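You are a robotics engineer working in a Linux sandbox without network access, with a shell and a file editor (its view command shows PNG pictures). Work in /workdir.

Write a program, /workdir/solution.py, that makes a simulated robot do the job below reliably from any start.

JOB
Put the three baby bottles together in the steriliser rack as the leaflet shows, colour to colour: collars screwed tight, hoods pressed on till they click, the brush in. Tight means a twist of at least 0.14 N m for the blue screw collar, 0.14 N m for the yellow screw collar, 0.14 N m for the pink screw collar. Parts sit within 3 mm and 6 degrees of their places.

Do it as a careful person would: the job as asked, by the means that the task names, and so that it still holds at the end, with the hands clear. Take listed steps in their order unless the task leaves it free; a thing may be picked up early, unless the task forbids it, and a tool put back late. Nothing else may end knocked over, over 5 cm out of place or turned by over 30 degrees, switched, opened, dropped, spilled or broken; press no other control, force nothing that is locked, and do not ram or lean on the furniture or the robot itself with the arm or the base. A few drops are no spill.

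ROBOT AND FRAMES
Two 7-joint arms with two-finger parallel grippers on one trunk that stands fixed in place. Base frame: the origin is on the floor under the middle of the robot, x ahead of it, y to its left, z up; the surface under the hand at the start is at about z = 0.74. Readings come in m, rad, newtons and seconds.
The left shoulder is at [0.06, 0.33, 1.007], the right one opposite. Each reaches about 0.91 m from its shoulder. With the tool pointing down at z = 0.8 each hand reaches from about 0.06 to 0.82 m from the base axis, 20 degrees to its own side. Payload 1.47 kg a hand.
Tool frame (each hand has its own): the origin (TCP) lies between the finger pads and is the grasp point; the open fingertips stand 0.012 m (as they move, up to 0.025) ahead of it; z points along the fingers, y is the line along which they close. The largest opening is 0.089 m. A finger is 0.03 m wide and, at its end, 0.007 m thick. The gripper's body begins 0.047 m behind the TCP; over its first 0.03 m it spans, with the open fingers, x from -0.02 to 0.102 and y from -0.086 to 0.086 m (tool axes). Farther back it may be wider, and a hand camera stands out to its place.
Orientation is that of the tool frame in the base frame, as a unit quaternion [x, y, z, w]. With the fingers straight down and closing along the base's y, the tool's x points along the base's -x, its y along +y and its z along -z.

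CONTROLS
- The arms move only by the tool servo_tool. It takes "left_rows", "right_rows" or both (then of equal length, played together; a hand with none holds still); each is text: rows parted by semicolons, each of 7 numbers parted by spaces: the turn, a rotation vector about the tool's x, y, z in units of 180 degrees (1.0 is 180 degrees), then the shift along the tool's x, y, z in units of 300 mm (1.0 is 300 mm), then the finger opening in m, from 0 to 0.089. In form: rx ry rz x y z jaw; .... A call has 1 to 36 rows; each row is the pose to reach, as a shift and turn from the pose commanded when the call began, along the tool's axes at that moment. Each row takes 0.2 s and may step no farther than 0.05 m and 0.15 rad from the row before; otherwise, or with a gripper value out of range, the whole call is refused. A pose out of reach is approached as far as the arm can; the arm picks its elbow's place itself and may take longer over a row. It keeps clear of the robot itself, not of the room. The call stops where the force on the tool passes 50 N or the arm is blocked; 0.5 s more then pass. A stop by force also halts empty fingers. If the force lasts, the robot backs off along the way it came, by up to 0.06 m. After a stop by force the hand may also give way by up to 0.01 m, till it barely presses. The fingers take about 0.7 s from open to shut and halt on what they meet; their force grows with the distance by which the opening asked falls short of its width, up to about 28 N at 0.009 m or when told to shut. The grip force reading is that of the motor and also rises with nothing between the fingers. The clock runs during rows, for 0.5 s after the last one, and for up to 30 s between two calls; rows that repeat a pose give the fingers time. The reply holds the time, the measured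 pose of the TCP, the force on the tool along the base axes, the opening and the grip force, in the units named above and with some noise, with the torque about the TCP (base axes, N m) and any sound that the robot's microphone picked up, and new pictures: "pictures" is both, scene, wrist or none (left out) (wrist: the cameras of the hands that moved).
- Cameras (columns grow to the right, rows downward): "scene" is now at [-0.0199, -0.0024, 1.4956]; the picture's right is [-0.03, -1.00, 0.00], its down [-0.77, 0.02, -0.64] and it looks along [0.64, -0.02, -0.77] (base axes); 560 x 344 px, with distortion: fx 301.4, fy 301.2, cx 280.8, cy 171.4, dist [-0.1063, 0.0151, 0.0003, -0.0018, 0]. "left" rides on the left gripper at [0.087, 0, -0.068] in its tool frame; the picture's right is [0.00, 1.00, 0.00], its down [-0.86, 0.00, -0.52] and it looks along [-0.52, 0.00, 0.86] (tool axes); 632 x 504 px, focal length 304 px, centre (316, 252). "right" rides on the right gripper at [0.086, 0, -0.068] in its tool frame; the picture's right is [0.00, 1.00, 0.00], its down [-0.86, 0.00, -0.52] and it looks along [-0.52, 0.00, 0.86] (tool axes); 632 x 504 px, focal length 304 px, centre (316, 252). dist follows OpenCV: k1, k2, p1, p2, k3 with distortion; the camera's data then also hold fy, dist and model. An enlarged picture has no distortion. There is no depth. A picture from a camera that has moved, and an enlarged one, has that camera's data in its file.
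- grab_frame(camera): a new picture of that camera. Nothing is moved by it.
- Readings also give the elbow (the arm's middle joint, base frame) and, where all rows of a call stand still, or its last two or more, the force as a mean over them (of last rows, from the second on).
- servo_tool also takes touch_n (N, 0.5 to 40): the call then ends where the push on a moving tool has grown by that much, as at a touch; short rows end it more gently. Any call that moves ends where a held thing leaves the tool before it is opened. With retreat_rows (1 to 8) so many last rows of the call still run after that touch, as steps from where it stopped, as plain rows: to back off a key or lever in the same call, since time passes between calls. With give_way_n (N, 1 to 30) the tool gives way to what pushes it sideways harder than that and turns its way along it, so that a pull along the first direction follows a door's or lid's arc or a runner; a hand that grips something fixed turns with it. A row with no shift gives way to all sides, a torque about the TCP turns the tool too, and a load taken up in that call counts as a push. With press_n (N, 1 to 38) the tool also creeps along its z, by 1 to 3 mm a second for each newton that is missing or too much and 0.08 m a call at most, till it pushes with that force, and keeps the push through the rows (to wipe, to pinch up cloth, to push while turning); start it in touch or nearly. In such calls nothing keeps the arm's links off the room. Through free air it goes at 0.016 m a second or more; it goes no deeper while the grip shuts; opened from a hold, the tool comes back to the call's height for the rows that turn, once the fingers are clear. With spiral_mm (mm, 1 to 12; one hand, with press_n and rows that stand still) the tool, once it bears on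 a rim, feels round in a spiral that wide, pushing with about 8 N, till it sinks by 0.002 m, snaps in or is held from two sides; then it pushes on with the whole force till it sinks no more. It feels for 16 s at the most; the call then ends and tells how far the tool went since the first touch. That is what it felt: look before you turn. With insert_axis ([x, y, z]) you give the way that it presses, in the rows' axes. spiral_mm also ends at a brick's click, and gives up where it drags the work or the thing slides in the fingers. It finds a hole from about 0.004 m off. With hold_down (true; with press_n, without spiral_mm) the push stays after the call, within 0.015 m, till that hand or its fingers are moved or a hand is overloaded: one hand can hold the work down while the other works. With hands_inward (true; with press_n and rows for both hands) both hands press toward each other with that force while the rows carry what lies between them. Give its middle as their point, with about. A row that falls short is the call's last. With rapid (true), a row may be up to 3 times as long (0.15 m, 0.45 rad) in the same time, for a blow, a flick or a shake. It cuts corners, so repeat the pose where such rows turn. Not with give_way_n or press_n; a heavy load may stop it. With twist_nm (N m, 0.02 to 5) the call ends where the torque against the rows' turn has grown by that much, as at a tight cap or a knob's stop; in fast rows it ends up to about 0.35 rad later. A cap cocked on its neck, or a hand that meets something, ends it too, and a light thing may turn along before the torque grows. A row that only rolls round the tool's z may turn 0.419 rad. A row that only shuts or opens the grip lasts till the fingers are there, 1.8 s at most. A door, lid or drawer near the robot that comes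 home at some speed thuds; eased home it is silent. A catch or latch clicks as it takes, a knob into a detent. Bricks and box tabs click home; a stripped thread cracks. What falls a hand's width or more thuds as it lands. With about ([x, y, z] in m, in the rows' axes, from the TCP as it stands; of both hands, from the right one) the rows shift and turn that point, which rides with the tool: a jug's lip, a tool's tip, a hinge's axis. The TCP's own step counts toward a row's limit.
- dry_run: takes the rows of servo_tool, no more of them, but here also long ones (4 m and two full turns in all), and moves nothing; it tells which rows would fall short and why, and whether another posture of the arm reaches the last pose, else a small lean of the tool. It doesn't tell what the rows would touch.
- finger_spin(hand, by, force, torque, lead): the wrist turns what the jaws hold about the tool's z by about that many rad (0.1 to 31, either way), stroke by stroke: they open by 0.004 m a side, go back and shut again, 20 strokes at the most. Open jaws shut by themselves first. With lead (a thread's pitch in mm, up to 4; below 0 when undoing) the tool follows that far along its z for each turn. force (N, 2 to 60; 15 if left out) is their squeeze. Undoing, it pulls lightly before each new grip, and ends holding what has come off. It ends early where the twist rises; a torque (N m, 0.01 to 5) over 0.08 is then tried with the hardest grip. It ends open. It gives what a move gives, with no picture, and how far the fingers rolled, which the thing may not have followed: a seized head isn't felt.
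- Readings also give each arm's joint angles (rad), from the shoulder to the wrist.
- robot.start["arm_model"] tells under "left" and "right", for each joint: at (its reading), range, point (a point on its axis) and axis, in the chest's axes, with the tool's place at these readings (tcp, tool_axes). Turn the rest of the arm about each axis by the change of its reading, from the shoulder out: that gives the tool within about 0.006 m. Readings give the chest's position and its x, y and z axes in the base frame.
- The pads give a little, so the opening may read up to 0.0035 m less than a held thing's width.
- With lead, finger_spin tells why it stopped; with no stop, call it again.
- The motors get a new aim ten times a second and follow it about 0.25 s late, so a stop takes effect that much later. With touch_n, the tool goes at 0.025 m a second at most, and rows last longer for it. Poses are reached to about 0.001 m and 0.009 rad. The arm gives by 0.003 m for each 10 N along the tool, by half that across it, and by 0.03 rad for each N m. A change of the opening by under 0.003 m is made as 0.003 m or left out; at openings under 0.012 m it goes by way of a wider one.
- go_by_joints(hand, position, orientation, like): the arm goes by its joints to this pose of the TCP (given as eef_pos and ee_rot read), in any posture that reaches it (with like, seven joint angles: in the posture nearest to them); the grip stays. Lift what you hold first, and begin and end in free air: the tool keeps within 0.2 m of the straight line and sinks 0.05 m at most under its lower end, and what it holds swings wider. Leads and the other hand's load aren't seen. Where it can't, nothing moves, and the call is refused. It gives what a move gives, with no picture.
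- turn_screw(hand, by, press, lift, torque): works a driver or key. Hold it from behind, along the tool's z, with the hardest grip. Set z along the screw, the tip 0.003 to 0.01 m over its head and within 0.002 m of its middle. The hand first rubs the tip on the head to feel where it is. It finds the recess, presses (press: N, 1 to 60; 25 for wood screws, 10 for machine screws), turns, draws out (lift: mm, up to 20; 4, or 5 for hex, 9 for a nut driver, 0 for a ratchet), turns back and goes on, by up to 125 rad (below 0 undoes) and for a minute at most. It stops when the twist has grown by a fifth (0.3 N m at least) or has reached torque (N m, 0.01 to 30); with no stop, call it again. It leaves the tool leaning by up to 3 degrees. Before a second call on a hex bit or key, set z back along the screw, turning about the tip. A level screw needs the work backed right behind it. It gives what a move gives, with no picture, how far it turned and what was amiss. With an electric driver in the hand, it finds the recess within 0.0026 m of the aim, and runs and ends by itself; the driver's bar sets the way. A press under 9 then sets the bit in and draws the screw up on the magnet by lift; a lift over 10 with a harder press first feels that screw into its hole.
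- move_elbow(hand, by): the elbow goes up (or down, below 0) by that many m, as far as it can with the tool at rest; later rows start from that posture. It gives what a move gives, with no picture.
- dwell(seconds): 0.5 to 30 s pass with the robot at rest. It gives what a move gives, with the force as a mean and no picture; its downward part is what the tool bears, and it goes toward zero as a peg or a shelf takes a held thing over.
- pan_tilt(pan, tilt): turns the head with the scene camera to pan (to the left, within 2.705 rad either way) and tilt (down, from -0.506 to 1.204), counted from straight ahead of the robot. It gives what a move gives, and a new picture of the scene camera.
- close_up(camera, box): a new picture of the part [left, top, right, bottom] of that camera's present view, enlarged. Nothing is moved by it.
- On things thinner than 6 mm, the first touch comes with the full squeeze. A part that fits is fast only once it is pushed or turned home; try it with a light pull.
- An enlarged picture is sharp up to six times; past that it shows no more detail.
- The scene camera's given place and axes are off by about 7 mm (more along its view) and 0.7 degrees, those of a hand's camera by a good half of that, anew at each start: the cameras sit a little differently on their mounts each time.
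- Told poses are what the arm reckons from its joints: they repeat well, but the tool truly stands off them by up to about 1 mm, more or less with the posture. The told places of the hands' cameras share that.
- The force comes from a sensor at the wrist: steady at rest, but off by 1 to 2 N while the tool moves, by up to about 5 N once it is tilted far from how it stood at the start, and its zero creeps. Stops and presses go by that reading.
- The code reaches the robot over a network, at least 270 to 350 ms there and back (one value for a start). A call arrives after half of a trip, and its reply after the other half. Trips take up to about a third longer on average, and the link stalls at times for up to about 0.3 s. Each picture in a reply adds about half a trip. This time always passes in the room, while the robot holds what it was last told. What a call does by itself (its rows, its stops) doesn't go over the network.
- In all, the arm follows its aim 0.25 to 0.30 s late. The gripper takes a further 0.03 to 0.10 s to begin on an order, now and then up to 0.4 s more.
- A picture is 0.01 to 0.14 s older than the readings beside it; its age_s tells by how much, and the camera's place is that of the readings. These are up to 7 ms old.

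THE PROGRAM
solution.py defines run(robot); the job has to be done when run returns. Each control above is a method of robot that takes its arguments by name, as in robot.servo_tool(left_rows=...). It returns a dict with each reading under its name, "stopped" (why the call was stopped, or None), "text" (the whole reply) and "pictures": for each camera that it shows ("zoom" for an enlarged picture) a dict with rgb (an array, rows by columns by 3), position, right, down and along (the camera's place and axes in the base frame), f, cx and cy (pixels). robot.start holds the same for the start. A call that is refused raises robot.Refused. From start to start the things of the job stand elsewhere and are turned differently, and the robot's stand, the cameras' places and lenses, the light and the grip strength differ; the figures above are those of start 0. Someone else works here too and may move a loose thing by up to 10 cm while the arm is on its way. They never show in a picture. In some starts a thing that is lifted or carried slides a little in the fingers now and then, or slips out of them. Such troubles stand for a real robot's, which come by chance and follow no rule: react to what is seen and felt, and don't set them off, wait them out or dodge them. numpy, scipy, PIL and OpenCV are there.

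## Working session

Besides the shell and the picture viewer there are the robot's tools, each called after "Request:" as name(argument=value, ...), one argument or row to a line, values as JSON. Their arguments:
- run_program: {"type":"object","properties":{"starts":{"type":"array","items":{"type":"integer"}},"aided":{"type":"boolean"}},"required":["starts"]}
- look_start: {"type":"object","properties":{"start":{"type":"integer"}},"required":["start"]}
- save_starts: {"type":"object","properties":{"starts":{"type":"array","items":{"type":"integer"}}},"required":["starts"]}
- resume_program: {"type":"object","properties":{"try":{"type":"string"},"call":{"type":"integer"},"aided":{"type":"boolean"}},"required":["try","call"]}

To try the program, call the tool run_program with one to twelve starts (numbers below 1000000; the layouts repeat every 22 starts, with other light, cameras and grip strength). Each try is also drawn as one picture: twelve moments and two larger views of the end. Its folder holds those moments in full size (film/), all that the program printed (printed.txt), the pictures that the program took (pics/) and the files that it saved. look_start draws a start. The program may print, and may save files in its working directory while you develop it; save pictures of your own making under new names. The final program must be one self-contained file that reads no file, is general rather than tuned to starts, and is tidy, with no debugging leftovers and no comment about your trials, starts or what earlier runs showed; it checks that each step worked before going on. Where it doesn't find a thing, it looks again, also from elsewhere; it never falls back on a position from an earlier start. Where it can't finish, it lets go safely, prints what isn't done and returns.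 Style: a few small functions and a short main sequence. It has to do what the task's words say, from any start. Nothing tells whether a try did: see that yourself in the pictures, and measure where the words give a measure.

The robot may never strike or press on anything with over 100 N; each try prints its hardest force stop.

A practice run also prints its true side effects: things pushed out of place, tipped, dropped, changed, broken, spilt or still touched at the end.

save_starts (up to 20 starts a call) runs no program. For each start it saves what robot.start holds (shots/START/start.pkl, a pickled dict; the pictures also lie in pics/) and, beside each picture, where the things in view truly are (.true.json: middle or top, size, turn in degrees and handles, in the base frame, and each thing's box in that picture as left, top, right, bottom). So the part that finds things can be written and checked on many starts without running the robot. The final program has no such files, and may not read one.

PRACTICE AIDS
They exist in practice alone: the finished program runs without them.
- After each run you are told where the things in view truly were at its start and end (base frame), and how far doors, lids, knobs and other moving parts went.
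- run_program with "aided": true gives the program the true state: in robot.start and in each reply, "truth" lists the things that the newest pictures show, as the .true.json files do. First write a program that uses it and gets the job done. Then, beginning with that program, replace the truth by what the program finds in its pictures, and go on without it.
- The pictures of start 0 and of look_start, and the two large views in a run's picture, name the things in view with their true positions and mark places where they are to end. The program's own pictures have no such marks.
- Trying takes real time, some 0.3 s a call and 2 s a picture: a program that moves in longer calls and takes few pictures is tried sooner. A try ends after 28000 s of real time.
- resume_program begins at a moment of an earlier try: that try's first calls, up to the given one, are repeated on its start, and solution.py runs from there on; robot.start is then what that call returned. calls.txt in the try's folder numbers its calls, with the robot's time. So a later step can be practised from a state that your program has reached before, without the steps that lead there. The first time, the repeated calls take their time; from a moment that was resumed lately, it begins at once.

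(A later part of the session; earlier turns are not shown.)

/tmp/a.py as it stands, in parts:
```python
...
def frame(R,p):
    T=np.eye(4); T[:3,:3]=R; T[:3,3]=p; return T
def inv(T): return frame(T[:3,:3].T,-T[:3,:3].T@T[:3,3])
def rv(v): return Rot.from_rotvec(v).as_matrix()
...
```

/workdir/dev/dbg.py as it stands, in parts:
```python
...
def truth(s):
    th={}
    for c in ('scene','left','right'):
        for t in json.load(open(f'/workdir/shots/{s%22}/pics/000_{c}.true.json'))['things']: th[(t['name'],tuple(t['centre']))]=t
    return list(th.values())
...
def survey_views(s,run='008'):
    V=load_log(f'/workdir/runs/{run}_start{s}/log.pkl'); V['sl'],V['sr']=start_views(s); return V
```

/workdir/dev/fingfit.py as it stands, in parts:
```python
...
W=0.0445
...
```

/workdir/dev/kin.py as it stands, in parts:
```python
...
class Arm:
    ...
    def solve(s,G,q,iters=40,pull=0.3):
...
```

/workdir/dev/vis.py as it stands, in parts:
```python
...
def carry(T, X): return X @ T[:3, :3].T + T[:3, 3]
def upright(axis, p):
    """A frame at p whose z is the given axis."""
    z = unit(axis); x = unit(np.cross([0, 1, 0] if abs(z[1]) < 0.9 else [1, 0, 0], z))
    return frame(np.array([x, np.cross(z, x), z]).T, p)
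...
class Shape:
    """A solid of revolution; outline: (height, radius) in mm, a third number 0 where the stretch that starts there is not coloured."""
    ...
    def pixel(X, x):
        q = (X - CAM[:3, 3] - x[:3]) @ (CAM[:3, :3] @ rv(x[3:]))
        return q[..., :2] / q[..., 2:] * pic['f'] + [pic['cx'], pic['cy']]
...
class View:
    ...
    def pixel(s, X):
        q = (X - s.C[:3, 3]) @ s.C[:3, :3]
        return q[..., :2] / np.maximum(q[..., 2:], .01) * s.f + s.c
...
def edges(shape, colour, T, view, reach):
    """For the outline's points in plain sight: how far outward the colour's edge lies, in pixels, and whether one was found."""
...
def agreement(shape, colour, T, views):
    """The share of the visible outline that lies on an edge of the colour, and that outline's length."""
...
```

```bash
cd /workdir; cat > dev/ba.py <<'EOF'
import scipy.sparse as sp
from scipy.sparse.linalg import spsolve
S=[0,1,2,3,5,10,12,13,15,18,19,21]
DATA={s:survey_views(s) for s in S}
for V in DATA.values():
    for v in V.values(): v.raw=None; v.mask={k:m.astype(np.uint8) for k,m in v.mask.items()}
class LM(dict):
    def __getitem__(s,k): return dict.__getitem__(s,k).astype(np.float32)
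for V in DATA.values():
    for v in V.values(): v.mask=LM(v.mask); v.C0=v.C.copy()
OUT={k:[list(map(float,p)) for p in v] for k,v in OUT.items()}
OUT0={k:np.array([p[:2] for p in v]) for k,v in OUT.items()}
P={}; SG={}
def par(key,sig):
    if key not in P: P[key]=np.zeros(len(sig)); SG[key]=np.array(sig,float)
    return key
items=[]
for s in S:
    for i,t in enumerate(truth(s)):
        k,c=kc(t)
        if k=='rack' or t['tilt']!=0: continue
        items.append((s,i,k,c,np.array([*t['centre'][:2],0.752 if t['foot_top_z'][0]>.75 else 0.74]),[.3,.3,.05]))
    vs=list(DATA[s].values())
    for c,dy in(('pink',-.096),('yellow',0),('blue',.096)):
        ys=np.arange(-.1,.2,.01); sc=[agreement(SHAPES['ring'],'yellow',upright(UP,[.544,y+.003,.757]),vs[:4])[0] for y in ys] if c=='pink' else sc
        y=ys[np.argmax(sc)]+.003
        T=fit(SHAPES['ring'],c,upright(UP,[.544,y+dy,.757]),vs,prior=(.01,.01,.001,.001,.001)); items.append((s,c,'ring',c,np.array([*T[:2,3],.758]),[2,2,.01]))
for it in range(4):
    SH={k:Shape([[*(np.array(p[:2])+P.get(('prof',k),np.zeros(2*len(v)))[2*j:2*j+2]),*p[2:]] for j,p in enumerate(v)]) for k,v in OUT.items()}
    blocks=[]; R=[]; W=[]; n0=0
    for s,i,k,c,p,sg in items:
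        kp=par(('part',s,i),sg); T=upright(UP,p+P[kp]/1000)
        kz=par(('ringz',),[3]); 
        if k=='ring': T[2,3]+=P[kz][0]/1000
        prof=OUT0[k]+P.get(('prof',k),np.zeros(2*len(OUT0[k]))).reshape(-1,2)
        for n,v in DATA[s].items():
            h=n[1]; km=par(('mount',),[3,3,3,5,5,5]); ki=par(('inst',s,h),[.5,.5,.5,3,3,3]); kv=par(('view',s,n),[.3,.3,.3]); kw=par(('world',h),[2,2,2]); kb=par(('bias',),[1]); kf=par(('focal',s,h),[.001])
            m=(P[km]+P[ki])/1000; v.C=v.C0@frame(rv(m[3:]),m[:3]); v.C[:3,3]+=(P[kv]+P[kw])/1000
            if np.linalg.norm(v.C[:3,3]-p)>.5: continue
            e=edges(SH[k],c,T,v,.004 if it==0 else .002)
            if e is None or e[4].sum()<10 or e[4].mean()<.6: continue
            X,nn,ln,d,f,sc=e; X,nn,ln,d=X[f],nn[f],ln[f],d[f]; u=v.pixel(X)
            jac=lambda D:((v.pixel(X+D*1e-4)-u)*nn).sum(1)/1e-4/1000
            Jw=np.array([jac(a) for a in np.eye(3)]).T
            Jm=-np.array([jac(v.C[:3,a]) for a in range(3)]+[jac(np.cross(v.C[:3,a],X-v.C[:3,3])) for a in range(3)]).T
            L=carry(inv(T),X)*1000; zr=np.c_[L[:,2],np.hypot(L[:,0],L[:,1])]; rad=np.c_[L[:,:2]/(zr[:,1:]+1e-9),0*zr[:,0]]@T[:3,:3].T
            A,B=prof[:-1],prof[1:]; t=np.clip(((zr[:,None]-A)*(B-A)).sum(-1)/((B-A)**2).sum(-1),0,1); ds=np.linalg.norm(A+t[...,None]*(B-A)-zr[:,None],axis=-1); j=ds.argmin(1); t=t[np.arange(len(j)),j]
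            Jp=np.zeros((len(j),len(prof),2)); g=np.c_[Jw[:,2],jac(rad)]; Jp[np.arange(len(j)),j]+=g*(1-t)[:,None]; Jp[np.arange(len(j)),j+1]+=g*t[:,None]
            sig=np.ones((len(prof),2))*.7; sig[OUT0[k][:,1]==0,1]=.001; sig[OUT0[k][:,0]==0,0]=.001 if k!='ring' else .001; sig[OUT0[k][:,0]==OUT0[k][:,0].max(),0]=.2 if k!='ring' else 2
            kq=par(('prof',k),sig.ravel())
            d=d-P[kb][0]
            bl=[(kp,Jw),(km,Jm),(ki,Jm),(kv,-Jw),(kw,-Jw),(kq,Jp.reshape(len(j),-1)),(kb,np.ones((len(j),1)))]+([(kz,Jw[:,2:])] if k=='ring' else [])
            blocks.append((n0,bl)); n0+=len(d); R.append(d); W.append(np.sqrt(ln/.006)/.4/(1+(d/(2 if it==0 else .8))**2))
    R=np.concatenate(R); W=np.concatenate(W); off={}; o=0
    for k in P: off[k]=o; o+=len(P[k])
    I=[];Jc=[];Vv=[]
    for n0,bl in blocks:
        for k,M in bl:
            a,b=np.nonzero(M); I.append(a+n0); Jc.append(b+off[k]); Vv.append(M[a,b])
    A=sp.diags(W)@sp.csr_matrix((np.concatenate(Vv),(np.concatenate(I),np.concatenate(Jc))),shape=(len(R),o))
    x0=np.concatenate(list(P.values())); sg=np.concatenate([SG[k] for k in P])
    dx=np.linalg.solve((A.T@A).toarray()+np.diag(1/sg**2),A.T@(W*R)-x0/sg**2)
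    for k in P: P[k]=P[k]+dx[off[k]:off[k]+len(P[k])]
    print(it,len(R),np.median(np.abs(R)),'mount',P['mount',],'bias',P['bias',],P['ringz',],P['world','l'],P['world','r'])
print('inst sd',np.std([v for k,v in P.items() if k[0]=='inst'],0),'view sd',np.std([v for k,v in P.items() if k[0]=='view'],0))
for k in OUT: print(k,np.round(OUT0[k]+P['prof',k].reshape(-1,2),1).tolist())
for s,i,k,c,p,sg in items:
    if k=='ring' and s<4: print(s,c,p+P['part',s,i]/1000)
for n in 'abcds':
    print(n,[np.round(np.mean([P['view',s,n+h] for s in S],0),2) for h in 'lr'])
EOF
time dev/py < dev/ba.py
```

```text
0 44324 0.6140740363637167 mount [ 0.1073 -0.3801  0.1163 -1.7151 -0.5949  0.9527] bias [-0.2231] [1.5401] [ 0.1348 -0.1973  0.5166] [-0.0754 -0.2061  0.943 ]
1 44794 0.2801590294185444 mount [ 0.1191 -0.4515  0.1015 -2.123  -0.7226  1.1272] bias [-0.2732] [2.1374] [ 0.1514 -0.2586  0.7658] [-0.0711 -0.256   1.1596]
2 44897 0.22164655525476745 mount [ 0.1219 -0.4987  0.0926 -2.3594 -0.7737  1.208 ] bias [-0.2784] [2.3602] [ 0.155  -0.2775  0.8487] [-0.0655 -0.2792  1.2386]
3 45206 0.2008046687438391 mount [ 0.1202 -0.5179  0.0886 -2.459  -0.7919  1.246 ] bias [-0.2804] [2.4415] [ 0.1546 -0.2822  0.9064] [-0.0607 -0.2953  1.2963]
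inst sd [0.4341 0.3249 0.421  2.0864 2.0679 2.3227] view sd [0.263  0.3977 0.2478]
bottle [[0.0, 0.0], [0.0, 25.9], [5.0, 27.8], [30.7, 27.4], [66.7, 27.8], [86.2, 27.3], [96.0, 20.0], [112.0, 20.0], [112.0, 17.0]]
collar [[0.0, 21.0], [0.0, 25.9], [21.8, 27.0], [23.1, 26.8], [23.0, 21.5], [24.8, 25.8], [29.0, 15.3], [23.2, 15.3], [21.0, 21.0], [0.0, 21.4]]
hood [[-0.0, 0.0], [-0.0, 23.8], [23.9, 25.5], [39.7, 18.6], [43.0, 9.1], [43.0, 0.0]]
vent [[0.0, -0.0], [0.0, 2.2], [3.2, 3.6], [46.0, 4.8], [57.2, 19.2], [58.0, 17.0], [58.7, 20.1], [62.3, 20.4], [62.0, 8.5], [73.9, 9.4], [75.0, 7.0], [75.0, 0.0]]
teat [[0.0, -0.0], [0.0, 18.3], [2.0, 20.3], [4.4, 19.9], [3.0, 14.5], [14.4, 15.9], [19.4, 14.3], [24.9, 10.7], [30.0, 6.8], [40.1, 5.7], [42.1, 3.8], [42.0, 0.0]]
brush [[0.0, -0.0], [0.0, 13.5], [16.4, 14.4], [26.4, 8.0], [76.0, 8.0], [76.0, 11.0], [112.0, 11.0], [112.0, 0.0]]
ring [[-0.0, 30.9], [-0.0, 31.9], [28.0, 31.9], [25.6, 27.5], [0.0, 27.9]]
0 pink [ 0.5434 -0.0419  0.758 ]
0 yellow [0.5432 0.0532 0.758 ]
0 blue [0.5433 0.1481 0.758 ]
1 pink [ 0.5435 -0.0424  0.758 ]
1 yellow [0.5433 0.0527 0.758 ]
1 blue [0.5434 0.1478 0.758 ]
2 pink [ 0.5434 -0.0919  0.758 ]
2 yellow [0.5433 0.0032 0.758 ]
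2 blue [0.5434 0.0982 0.758 ]
3 pink [ 0.5435 -0.042   0.758 ]
3 yellow [0.5433 0.0531 0.758 ]
3 blue [0.5433 0.148  0.758 ]
a [array([ 0.01,  0.06, -0.19]), array([-0.04,  0.01,  0.15])]
b [array([-0.02, -0.05,  0.01]), array([0.06, 0.09, 0.01])]
c [array([-0.08,  0.01,  0.17]), array([-0.03, -0.38,  0.06])]
d [array([ 0.06,  0.  , -0.06]), array([-0.02,  0.28, -0.05])]
s [array([ 0.02, -0.02,  0.08]), array([ 0.03,  0.01, -0.17])]
real	0m15.544s
user	0m13.439s
sys	0m2.423s
```

```bash
cd /workdir; ls dev runs; wc -l dev/*.py
```

```text
dev:
ba.py
base.py
dbg.py
e1.py
e2.py
e3.py
e4.py
fingfit.py
kin.py
mont.py
py
vis.py

runs:
003_start0
004_start0
005_start7
007_start0
007_start7
008_start0
008_start1
008_start10
008_start12
008_start13
008_start15
008_start18
008_start19
008_start2
008_start21
008_start3
008_start5
   70 dev/ba.py
   62 dev/base.py
   45 dev/dbg.py
   13 dev/e1.py
   24 dev/e2.py
   29 dev/e3.py
   15 dev/e4.py
  134 dev/fingfit.py
   54 dev/kin.py
    8 dev/mont.py
  145 dev/vis.py
  599 total
```

```bash
cd /workdir/dev; cat base.py kin.py vis.py
```

```text
import numpy as np, time, pickle
from PIL import Image
from scipy.spatial.transform import Rotation as Rot
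np.set_printoptions(precision=4, suppress=True, linewidth=200)
def unit(v): v=np.asarray(v,float); return v/np.linalg.norm(v)
def frame(R,p):
    T=np.eye(4); T[:3,:3]=R; T[:3,3]=p; return T
def inv(T): return frame(T[:3,:3].T,-T[:3,:3].T@T[:3,3])
def rv(v): return Rot.from_rotvec(v).as_matrix()
DOWN=np.diag([-1.,1,-1])
def ori(yaw=0,pitch=0,roll=0):
    # yaw about base z, pitch: tool leans outward (+x) , roll about tool z ; degrees
    return rv([0,0,np.radians(yaw)])@rv([0,-np.radians(pitch),0])@DOWN@rv([0,0,np.radians(roll)])
CAMR=np.array([[0,1,0],[-0.8555,0,-0.5178],[-0.5178,0,0.8555]]).T
CAM=frame(CAMR,[0.0865,0,-0.068])
class Dev:
    def __init__(s,robot):
        s.r=robot; s.last=robot.start; s.jaw={h:0.089 for h in('left','right')}; s.log=[]; s.t0=time.time(); s.n=0
    def T(s,h): return frame(Rot.from_quat(s.last[h+'_ee_rot']).as_matrix(),s.last[h+'_eef_pos'])
    def call(s,name,**k):
        t=time.time(); r=getattr(s.r,name)(**k); s.n+=1
        if 'left_eef_pos' in r: s.last=r
        s.dt=time.time()-t
        return r
    def rows(s,h,goals,jaw=None,step=0.045,rstep=0.14,hold=0):
        if jaw is not None: s.jaw[h]=jaw
        T0=s.T(h); out=[]; A=T0
        for G in goals:
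            w=Rot.from_matrix(A[:3,:3].T@G[:3,:3]).as_rotvec(); d=G[:3,3]-A[:3,3]
            n=int(max(1,np.ceil(max(np.linalg.norm(d)/step,np.linalg.norm(w)/rstep))))
            for i in range(1,n+1): out.append(frame(A[:3,:3]@rv(w*i/n),A[:3,3]+d*i/n))
            A=G
        return out+[A]*hold
    def text(s,h,L):
        T0=s.T(h)
        return ';'.join(' '.join('%.6f'%v for v in [*Rot.from_matrix((inv(T0)@P)[:3,:3]).as_rotvec()/np.pi,*(inv(T0)@P)[:3,3]/0.3,s.jaw[h]]) for P in L)
    def move(s,h,*goals,jaw=None,step=0.045,rstep=0.14,hold=0,quiet=False,**k):
        L=s.rows(h,goals,jaw,step,rstep,hold)
        while L:
            n=len(L) if len(L)<=36 and Rot.from_matrix((inv(s.T(h))@L[-1])[:3,:3]).magnitude()<3 else 18
            r=s.call('servo_tool',**{h+'_rows':s.text(h,L[:n])},**k); L=L[n:]
            if r['stopped']: break
        E=inv(goals[-1])@s.T(h)
        if not quiet: print(f"#{s.n} {h} t={r['clock']} real={s.dt:.1f} p={r[h+'_eef_pos']} err={np.round(E[:3,3]*1000,1)} {np.round(np.degrees(Rot.from_matrix(E[:3,:3]).as_rotvec()),2)} F={r[h+'_ft_force']} M={r[h+'_moment']} w={r[h+'_grip_width']} g={r[h+'_finger_force']} stop={r['stopped']} {s.extra(r)}")
        return r
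    def extra(s,r):
        return ' | '.join(l for l in r['text'].split('\n') if not l.startswith(('left_','right_','clock','chest','head')))
    def shot(s,h,name,box=None):
        r=s.call('close_up',camera=h,box=[int(b) for b in box]) if box is not None else s.call('grab_frame',camera=h)
        p=dict(r['pictures']['zoom' if box is not None else h]); p['name']=name; p['hand']=h
        p['state']={k:v for k,v in s.last.items() if k not in('pictures','text')}
        p['truth']=r.get('truth')
        s.log.append(p); Image.fromarray(p['rgb']).save(name+'.png'); return p
    def done(s):
        pickle.dump(s.log,open('log.pkl','wb')); print('real',time.time()-s.t0)
    def look(s,h,target,R,dist,**k):
        C=frame(R,[0,0,0])@CAM
        p=np.array(target)-C[:3,2]*dist-C[:3,3]
        return s.move(h,frame(R,p),**k)
    def zoomat(s,h,name,P,size):
        C=s.T(h)@CAM; q=(inv(C)@np.r_[P,1])[:3]; u=316+304*q[0]/q[2]; v=252+304*q[1]/q[2]; a=size/2*304/q[2]
        return s.shot(h,name,[max(0,u-a*1.254),max(0,v-a),min(632,u+a*1.254),min(504,v+a)])
def skew(a): return np.array([[0,-a[2],a[1]],[a[2],0,-a[0]],[-a[1],a[0],0.]])
class Arm:
    def __init__(s,start,h):
        m=start['arm_model'][h]; c=np.array(start['chest position'])
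        s.at=np.array(m['at']); s.lo,s.hi=np.array(m['range']).T
        s.axis=np.array([unit(a) for a in m['axis']]); s.point=np.array(m['point'])+c
        s.tool=frame(Rot.from_matrix(np.array(m['tool_axes']).T).as_matrix(),np.array(m['tcp'])+c)
        s.side=1 if h=='left' else -1
        s.K=np.array([skew(a) for a in s.axis]); s.K2=s.K@s.K
    def fk(s,q):
        q=np.atleast_2d(q); n=len(q); R=np.tile(np.eye(3),(n,1,1)); t=np.zeros((n,3)); P=np.zeros((n,7,3)); A=np.zeros((n,7,3))
        for j in range(7):
            P[:,j]=R@s.point[j]+t; A[:,j]=R@s.axis[j]
            d=(q[:,j]-s.at[j])[:,None,None]
            R=R@(np.eye(3)+np.sin(d)*s.K[j]+(1-np.cos(d))*s.K2[j]); t=P[:,j]-R@s.point[j]
        T=np.tile(np.eye(4),(n,1,1)); T[:,:3,:3]=R@s.tool[:3,:3]; T[:,:3,3]=R@s.tool[:3,3]+t
        return T,P,A
    def solve(s,G,q,iters=40,pull=0.3):
        q=q.copy()
        for it in range(iters):
            T,P,A=s.fk(q)
            e=np.c_[(G[:,:3,3]-T[:,:3,3])*4,Rot.from_matrix(G[:,:3,:3]@T[:,:3,:3].transpose(0,2,1),).as_rotvec()]
            J=np.concatenate([np.cross(A,T[:,None,:3,3]-P)*4,A],2).transpose(0,2,1)
            Ji=J.transpose(0,2,1)@np.linalg.inv(J@J.transpose(0,2,1)+0.003*np.eye(6))
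            z=np.zeros_like(q); z[:,2]=-q[:,2]*pull*(it<iters-8)
            dq=z+(Ji@(e-(J@z[...,None])[...,0])[...,None])[...,0]
            dq*=np.minimum(1,0.5/np.abs(dq).max(1))[:,None]
            q=np.clip(q+dq,s.lo+0.1,s.hi-0.1)
        return q,np.linalg.norm(e,axis=1)
    def ik(s,G):
        az=np.arctan2(G[1,3]-s.point[0][1],G[0,3]-s.point[0][0])
        seeds=np.array([[-s.side*az,0.2,0,1.8,a,1.2,b] for a in(-1,0,1) for b in(-2,0,2)],float)
        q,e=s.solve(np.tile(G,(len(seeds),1,1)),seeds)
        c=e*1000+np.abs(q[:,2])+0.3*np.abs(q[:,4])+0.3*np.abs(q[:,6]); k=c.argmin()
        return q[k],e[k]
def goj(d,h,G,**k):
    q,e=d.arms[h].ik(G)
    t=d.last['clock']
    try:
        r=d.call('go_by_joints',hand=h,position=G[:3,3].tolist(),orientation=Rot.from_matrix(G[:3,:3]).as_quat().tolist(),like=q.tolist())
    except d.r.Refused as x:
        print('refused',x,q,e); return None
    E=inv(G)@d.T(h)
    print(f"#{d.n} goj {h} t={r['clock']} dt={r['clock']-t:.1f} real={d.dt:.1f} err={np.round(E[:3,3]*1000,1)} {np.round(np.degrees(Rot.from_matrix(E[:3,:3]).as_rotvec()),2)} dq={np.array(r[h+'_joint angles'])-q} e={e:.4f} {r['stopped']} {d.extra(r)}")
    return r
def campose(target,R,dist):
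    C=frame(R,[0,0,0])@CAM
    return frame(R,np.array(target)-C[:3,2]*dist-C[:3,3])
def up(T,dz): return frame(T[:3,:3],T[:3,3]+[0,0,dz])
def mk(robot):
    d=Dev(robot); st=robot.start if 'arm_model' in robot.start else pickle.load(open('/workdir/shots/0/start.pkl','rb'))
    d.arms={h:Arm(st,h) for h in('left','right')}
    for h in d.jaw: d.jaw[h]=0.089 if d.last[h+'_finger_force']<5 else 0.0
    return d
import itertools
import cv2
from scipy.ndimage import map_coordinates
from scipy.optimize import least_squares
UP = np.array([0., 0., 1.])
def carry(T, X): return X @ T[:3, :3].T + T[:3, 3]
def upright(axis, p):
    """A frame at p whose z is the given axis."""
    z = unit(axis); x = unit(np.cross([0, 1, 0] if abs(z[1]) < 0.9 else [1, 0, 0], z))
    return frame(np.array([x, np.cross(z, x), z]).T, p)
HUES = {'pink': (-38, 2, .25), 'orange': (27, 39.5, .36), 'yellow': (39.5, 60, .38), 'teal': (160, 192, .36), 'blue': (198, 230, .32)}
class Shape:
    """A solid of revolution; outline: (height, radius) in mm, a third number 0 where the stretch that starts there is not coloured."""
    def __init__(s, outline):
        pts, col = [], []
        for a, b in zip(outline, outline[1:]):
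            n = int(np.ceil(np.hypot(b[0] - a[0], b[1] - a[1]) / 6))
            pts += list(np.linspace(a[:2], b[:2], n, endpoint=False)); col += [len(a) == 2] * n
        s.zr = np.array(pts + [outline[-1][:2]]) / 1000; s.coloured = np.array(col)
        s.height, s.radius = s.zr.max(0)
        t = np.arange(40) * np.pi / 20
        ring = lambda zr, t: np.stack([zr[:, 1:] * np.cos(t), zr[:, 1:] * np.sin(t), zr[:, :1] + 0 * t], -1)
        s.V = ring(s.zr, t); s.mid = ring((s.zr[1:] + s.zr[:-1]) / 2, t + np.pi / 40)
        s.normal = ring(np.diff(s.zr, axis=0)[:, ::-1] * [-1, 1], t + np.pi / 40)
OUT = {
 'bottle': [(0,0,0),(0,26,0),(2,27.5),(27,27.5,0),(65,27.5),(84,27.5,0),(96,20,0),(112,20,0),(112,17,0)],
 'collar': [(0,21),(0,26),(20,26),(23,25),(23,21.5),(29,21.5),(29,15.5),(21,15.5),(21,21),(0,21)],
 'hood': [(0,0),(0,24.5),(26,24.5),(39,17.5),(43,9),(43,0)],
 'vent': [(0,0),(0,2.5),(3,4),(46,4),(54,17),(58,17),(58,20.3),(62,20.3),(62,8.5),(73.5,8.5),(75,7),(75,0)],
 'teat': [(0,0),(0,19),(1.5,20),(3,19),(3,14.5),(14,14.5),(20,13.5),(25,10.5),(29,5.5),(39,5.5),(42,3),(42,0)],
 'brush': [(0,0),(0,14),(15,14),(26,8,0),(76,8,0),(76,11,0),(112,11,0),(112,0,0)],
 'ring': [(0,28.5),(0,32),(30,32),(30,28.5),(0,28.5)],
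}
SHAPES = {k: Shape(v) for k, v in OUT.items()}
FINGER_EDGES = np.array([[10,0,10.53,-10,0,10.53],[-14.22,-.12,5,-14.22,-.12,-18],[16,6.72,7,16,6.72,0],[9,12.89,-3,9,12.89,-18],[14,6,11.41,14,2.5,11.41]]) / 1000
def tip(w): return np.sqrt(0.055 ** 2 - (w / 2 - 0.009) ** 2) - 0.030
def gripper_boxes(w):
    t = tip(w); y = w / 2; out = []
    knuckle = 0.049 + 0.037 * (w / 0.089) ** 0.8
    side = [[-.016, y, t - .042, .016, y + .007, t], [-.009, y, t - .042, .009, y + .013, t - .008], [-.017, max(0, y - .008), -.05, .017, y + .019, t - .038],
            [-.009, y, -.085, .009, knuckle, t - .05]]
    for b in side: out += [b, [b[0], -b[4], b[2], b[3], -b[1], b[5]]]
    out += [[-.024, -.052, -.08, .024, .052, -.047], [-.037, -.052, -.19, .037, .052, -.08], [-.056, -.018, -.12, 0, .018, -.08],
            [.069, -.015, -.103, .109, .015, -.061], [.03, -.008, -.125, .075, .008, -.088]]
    return np.array(out).reshape(-1, 2, 3)
def sample(img, u):
    return cv2.remap(img, (u[..., 0] - .5).astype(np.float32), (u[..., 1] - .5).astype(np.float32), cv2.INTER_LINEAR, borderMode=cv2.BORDER_CONSTANT)
def white_gains(rgb):
    px = rgb[::4, ::4].reshape(-1, 3) + 1.
    px = px[(px.min(1) > 70) & (px.max(1) < 250)]; c = np.log(px[:, [0, 2]] / px[:, [1]]); m = np.array([0.03, -0.06])
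    for r in (.25, .12, .06, .04): m = np.median(c[np.abs(c - m).max(1) < r], 0)
    return np.exp(-np.array([m[0], 0, m[1]])).astype(np.float32)
def peak(gain, s):
    """Where along each line the gain peaks, to a fraction of a pixel."""
    w = np.maximum(gain - gain.max(1, keepdims=True) / 2, 0) * (np.abs(s - s[gain.argmax(1), None]) < 1.6) + 1e-9
    return (w * s).sum(1) / w.sum(1)
def find_mount(pic, width):
    """The camera's true place on the gripper, from the outline of the open fingers."""
    t = np.linspace(0, 1, 12)[:, None, None]
    X = (FINGER_EDGES[:, :3] * (1 - t) + FINGER_EDGES[:, 3:] * t).reshape(-1, 3) + [0, width / 2, 0]
    D = np.tile(FINGER_EDGES[:, 3:] - FINGER_EDGES[:, :3], (12, 1)); inner = np.array([.003, width / 2 + .005, -.006]) + 0 * X
    X, D, inner = (np.vstack([A, A * [1, -1, 1]]) for A in (X, D, inner))
    def pixel(X, x):
        q = (X - CAM[:3, 3] - x[:3]) @ (CAM[:3, :3] @ rv(x[3:]))
        return q[..., :2] / q[..., 2:] * pic['f'] + [pic['cx'], pic['cy']]
    x = np.zeros(6); grey = pic['rgb'].max(2).astype(np.float32)
    u = pixel(X, x); n = (pixel(X + D * .01, x) - u)[:, ::-1] * [1, -1]
    n *= (np.sign(((u - pixel(inner, x)) * n).sum(1)) / np.linalg.norm(n, axis=1))[:, None]
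    grid = np.array(list(itertools.product(np.arange(-.011, .0111, .001), repeat=3)))
    dark = cv2.GaussianBlur(np.clip(grey, 35, 75), (0, 0), 2); U = pixel(X - grid[:, None], x)
    x[:3] = grid[(sample(dark, U + 3 * n) - sample(dark, U - 3 * n)).mean(1).argmax()]
    for reach in (6, 4, 4):
        u = pixel(X, x); s = np.arange(-reach, reach + .01, .25); P = sample(grey, u[:, None] + n[:, None] * s[:, None])
        rise = np.maximum(P[:, 6:] - P[:, :-6], 0) * (P[:, :-6] < 70); E = u + n * peak(rise, s[3:-3])[:, None]; ok = rise.max(1) > 15
        x = least_squares(lambda x: np.r_[((pixel(X, x) - E) * n).sum(1) * ok / .4, x / .004], x, loss='soft_l1', x_scale=.001).x
    good = np.mean(ok & (np.abs(((pixel(X, x) - E) * n).sum(1)) < .7))
    return frame(CAM[:3, :3] @ rv(x[3:]), CAM[:3, 3] + x[:3]), good
class View:
    def __init__(s, pic, tool, width, mount, gains):
        told = np.array([pic['right'], pic['down'], pic['along']]).T
        s.tool = frame(Rot.from_matrix(told @ CAM[:3, :3].T).as_matrix(), tool[:3, 3])
        s.C = s.tool @ mount; s.f, s.c = pic['f'], np.array([pic['cx'], pic['cy']])
        s.rgb = cv2.GaussianBlur(pic['rgb'].astype(np.float32), (0, 0), 0.7) * gains / 255
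        h, sat, val = cv2.split(cv2.cvtColor(s.rgb, cv2.COLOR_RGB2HSV)); h = (h + 60) % 360 - 60
        s.free = np.ones(h.shape, np.uint8); s.free[[0, -1]] = s.free[:, [0, -1]] = 0
        for box in gripper_boxes(width)[:10]:
            q = carry(inv(mount), np.array(list(itertools.product(*box.T))))
            cv2.fillConvexPoly(s.free, cv2.convexHull((q[:, :2] / np.maximum(q[:, 2:], .008) * s.f + s.c).astype(np.int32)), 0)
        s.free = cv2.erode(s.free, np.ones((5, 5), np.uint8)).astype(np.float32)
        s.mask = {k: ((h > a) & (h <= b) & (sat > m) & (val > .06)).astype(np.float32) * s.free for k, (a, b, m) in HUES.items()}
    def pixel(s, X):
        q = (X - s.C[:3, 3]) @ s.C[:3, :3]
        return q[..., :2] / np.maximum(q[..., 2:], .01) * s.f + s.c
def outline(shape, T, view):
    """Points of the coloured part's outline in this view, their outward normals, and its drawn mask with that mask's corner."""
    eye = carry(inv(T), view.C[:3, 3]); V = carry(T, shape.V); U = view.pixel(V)
    front = (((eye - shape.mid) * shape.normal).sum(-1) > 0) & shape.coloured[:, None]
    size = np.array(view.free.shape[::-1]); lo = np.clip(U.min((0, 1)) - 4, 0, size).astype(int); hi = np.clip(U.max((0, 1)) + 5, 0, size).astype(int)
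    if (hi - lo).min() < 6 or (T[:3, 3] - view.C[:3, 3]) @ view.C[:3, 2] < .02: return None
    mask = np.zeros((hi - lo)[::-1], np.uint8); P = ((U - lo - .5) * 16).astype(np.int32); Q = np.roll(P, -1, 1)
    for quad in np.stack([P[:-1], Q[:-1], Q[1:], P[1:]], 2)[front]: cv2.fillConvexPoly(mask, quad, 1, 8, 4)
    rims = np.diff(front, axis=0, prepend=False, append=False); limbs = front != np.roll(front, 1, 1)
    A = np.vstack([V[rims], V[:-1][limbs]]); B = np.vstack([np.roll(V, -1, 1)[rims], V[1:][limbs]])
    if not len(A): return None
    X = (A + B) / 2; u = view.pixel(X); n = (view.pixel(B) - view.pixel(A))[:, ::-1] * [1, -1]; length = np.linalg.norm(n, axis=1) + 1e-9; n /= length[:, None]
    side = sample(mask.astype(np.float32), u[:, None] - lo + n[:, None] * np.array([[-1.8], [1.8]])) @ [1, -1]
    keep = (np.abs(side) > .7) & (length > .3)
    return X[keep], n[keep] * np.sign(side[keep, None]), length[keep], mask, lo
def edges(shape, colour, T, view, reach):
    """For the outline's points in plain sight: how far outward the colour's edge lies, in pixels, and whether one was found."""
    o = outline(shape, T, view)
    if o is None or not len(o[0]): return None
    X, n, length = o[:3]; u = view.pixel(X)
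    depth = np.linalg.norm(T[:3, 3] - view.C[:3, 3]); r = max(3., reach * view.f / depth)
    s = np.arange(-r - 2, r + 2.01, .5); L = u[:, None] + n[:, None] * s[:, None]
    M = sample(view.mask[colour], L); C = sample(view.rgb, L); F = sample(view.free, L); s = s[4:-4]
    gain = np.linalg.norm(C[:, 5:-3] - C[:, 3:-5], axis=2) * np.maximum(M[:, :-8] - M[:, 8:], 0) * (F[:, 8:] > .99) / (1 + (s / r) ** 2)
    clear = sample(view.free, u[:, None] + n[:, None] * np.array([[-3], [3]])).min(1) > .99
    return X[clear], n[clear], length[clear] * depth / view.f, peak(gain, s)[clear], (gain.max(1) > .012)[clear], view.f / depth
def fit(shape, colour, T, views, reaches=(.008, .005, .003, .002, .0015), prior=(.01, .01, .01, .3, .3)):
    T = T.copy(); info = np.diag(1 / np.square(prior)); total = np.zeros(5)
    for reach in reaches:
        c = carry(T, np.array([0, 0, shape.height / 2])); rows = []
        for v in views:
            e = edges(shape, colour, T, v, reach)
            if e is None: continue
            X, n, length, d, found, scale = e
            steps = np.stack([np.broadcast_to(a, X.shape) for a in np.eye(3)] + [np.cross(T[:3, k], X - c) for k in (0, 1)], 1)
            J = ((v.pixel(X[:, None] + steps * 1e-4) - v.pixel(X)[:, None]) * n[:, None]).sum(-1) / 1e-4 / scale
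            rows.append(np.c_[J, d / scale, length * found / .004, np.full(len(d), max(.0003, .5 / scale))])
        if not rows: break
        A = np.vstack(rows); J, d, w, sigma = A[:, :5], A[:, 5], A[:, 6], A[:, 7]; x = np.zeros(5)
        for k in (1, .5, .25):
            W = w / sigma ** 2 / (1 + ((d - J @ x) / np.maximum(sigma, reach * k)) ** 2) ** 2
            x = np.linalg.solve(J.T * W @ J + info, J.T * W @ d - info @ total)
        total += x; R = rv(T[:3, :2] @ x[3:]); T = frame(R @ T[:3, :3], c + x[:3] + R @ (T[:3, 3] - c))
    return T
def agreement(shape, colour, T, views):
    """The share of the visible outline that lies on an edge of the colour, and that outline's length."""
    hit = seen = 0
    for v in views:
        e = edges(shape, colour, T, v, .002)
        if e is not None:
            seen += e[2].sum(); hit += (e[2] * e[4] / (1 + (e[3] / max(1., .0007 * e[5])) ** 4)).sum()
    return hit / (seen + .02), seen
```

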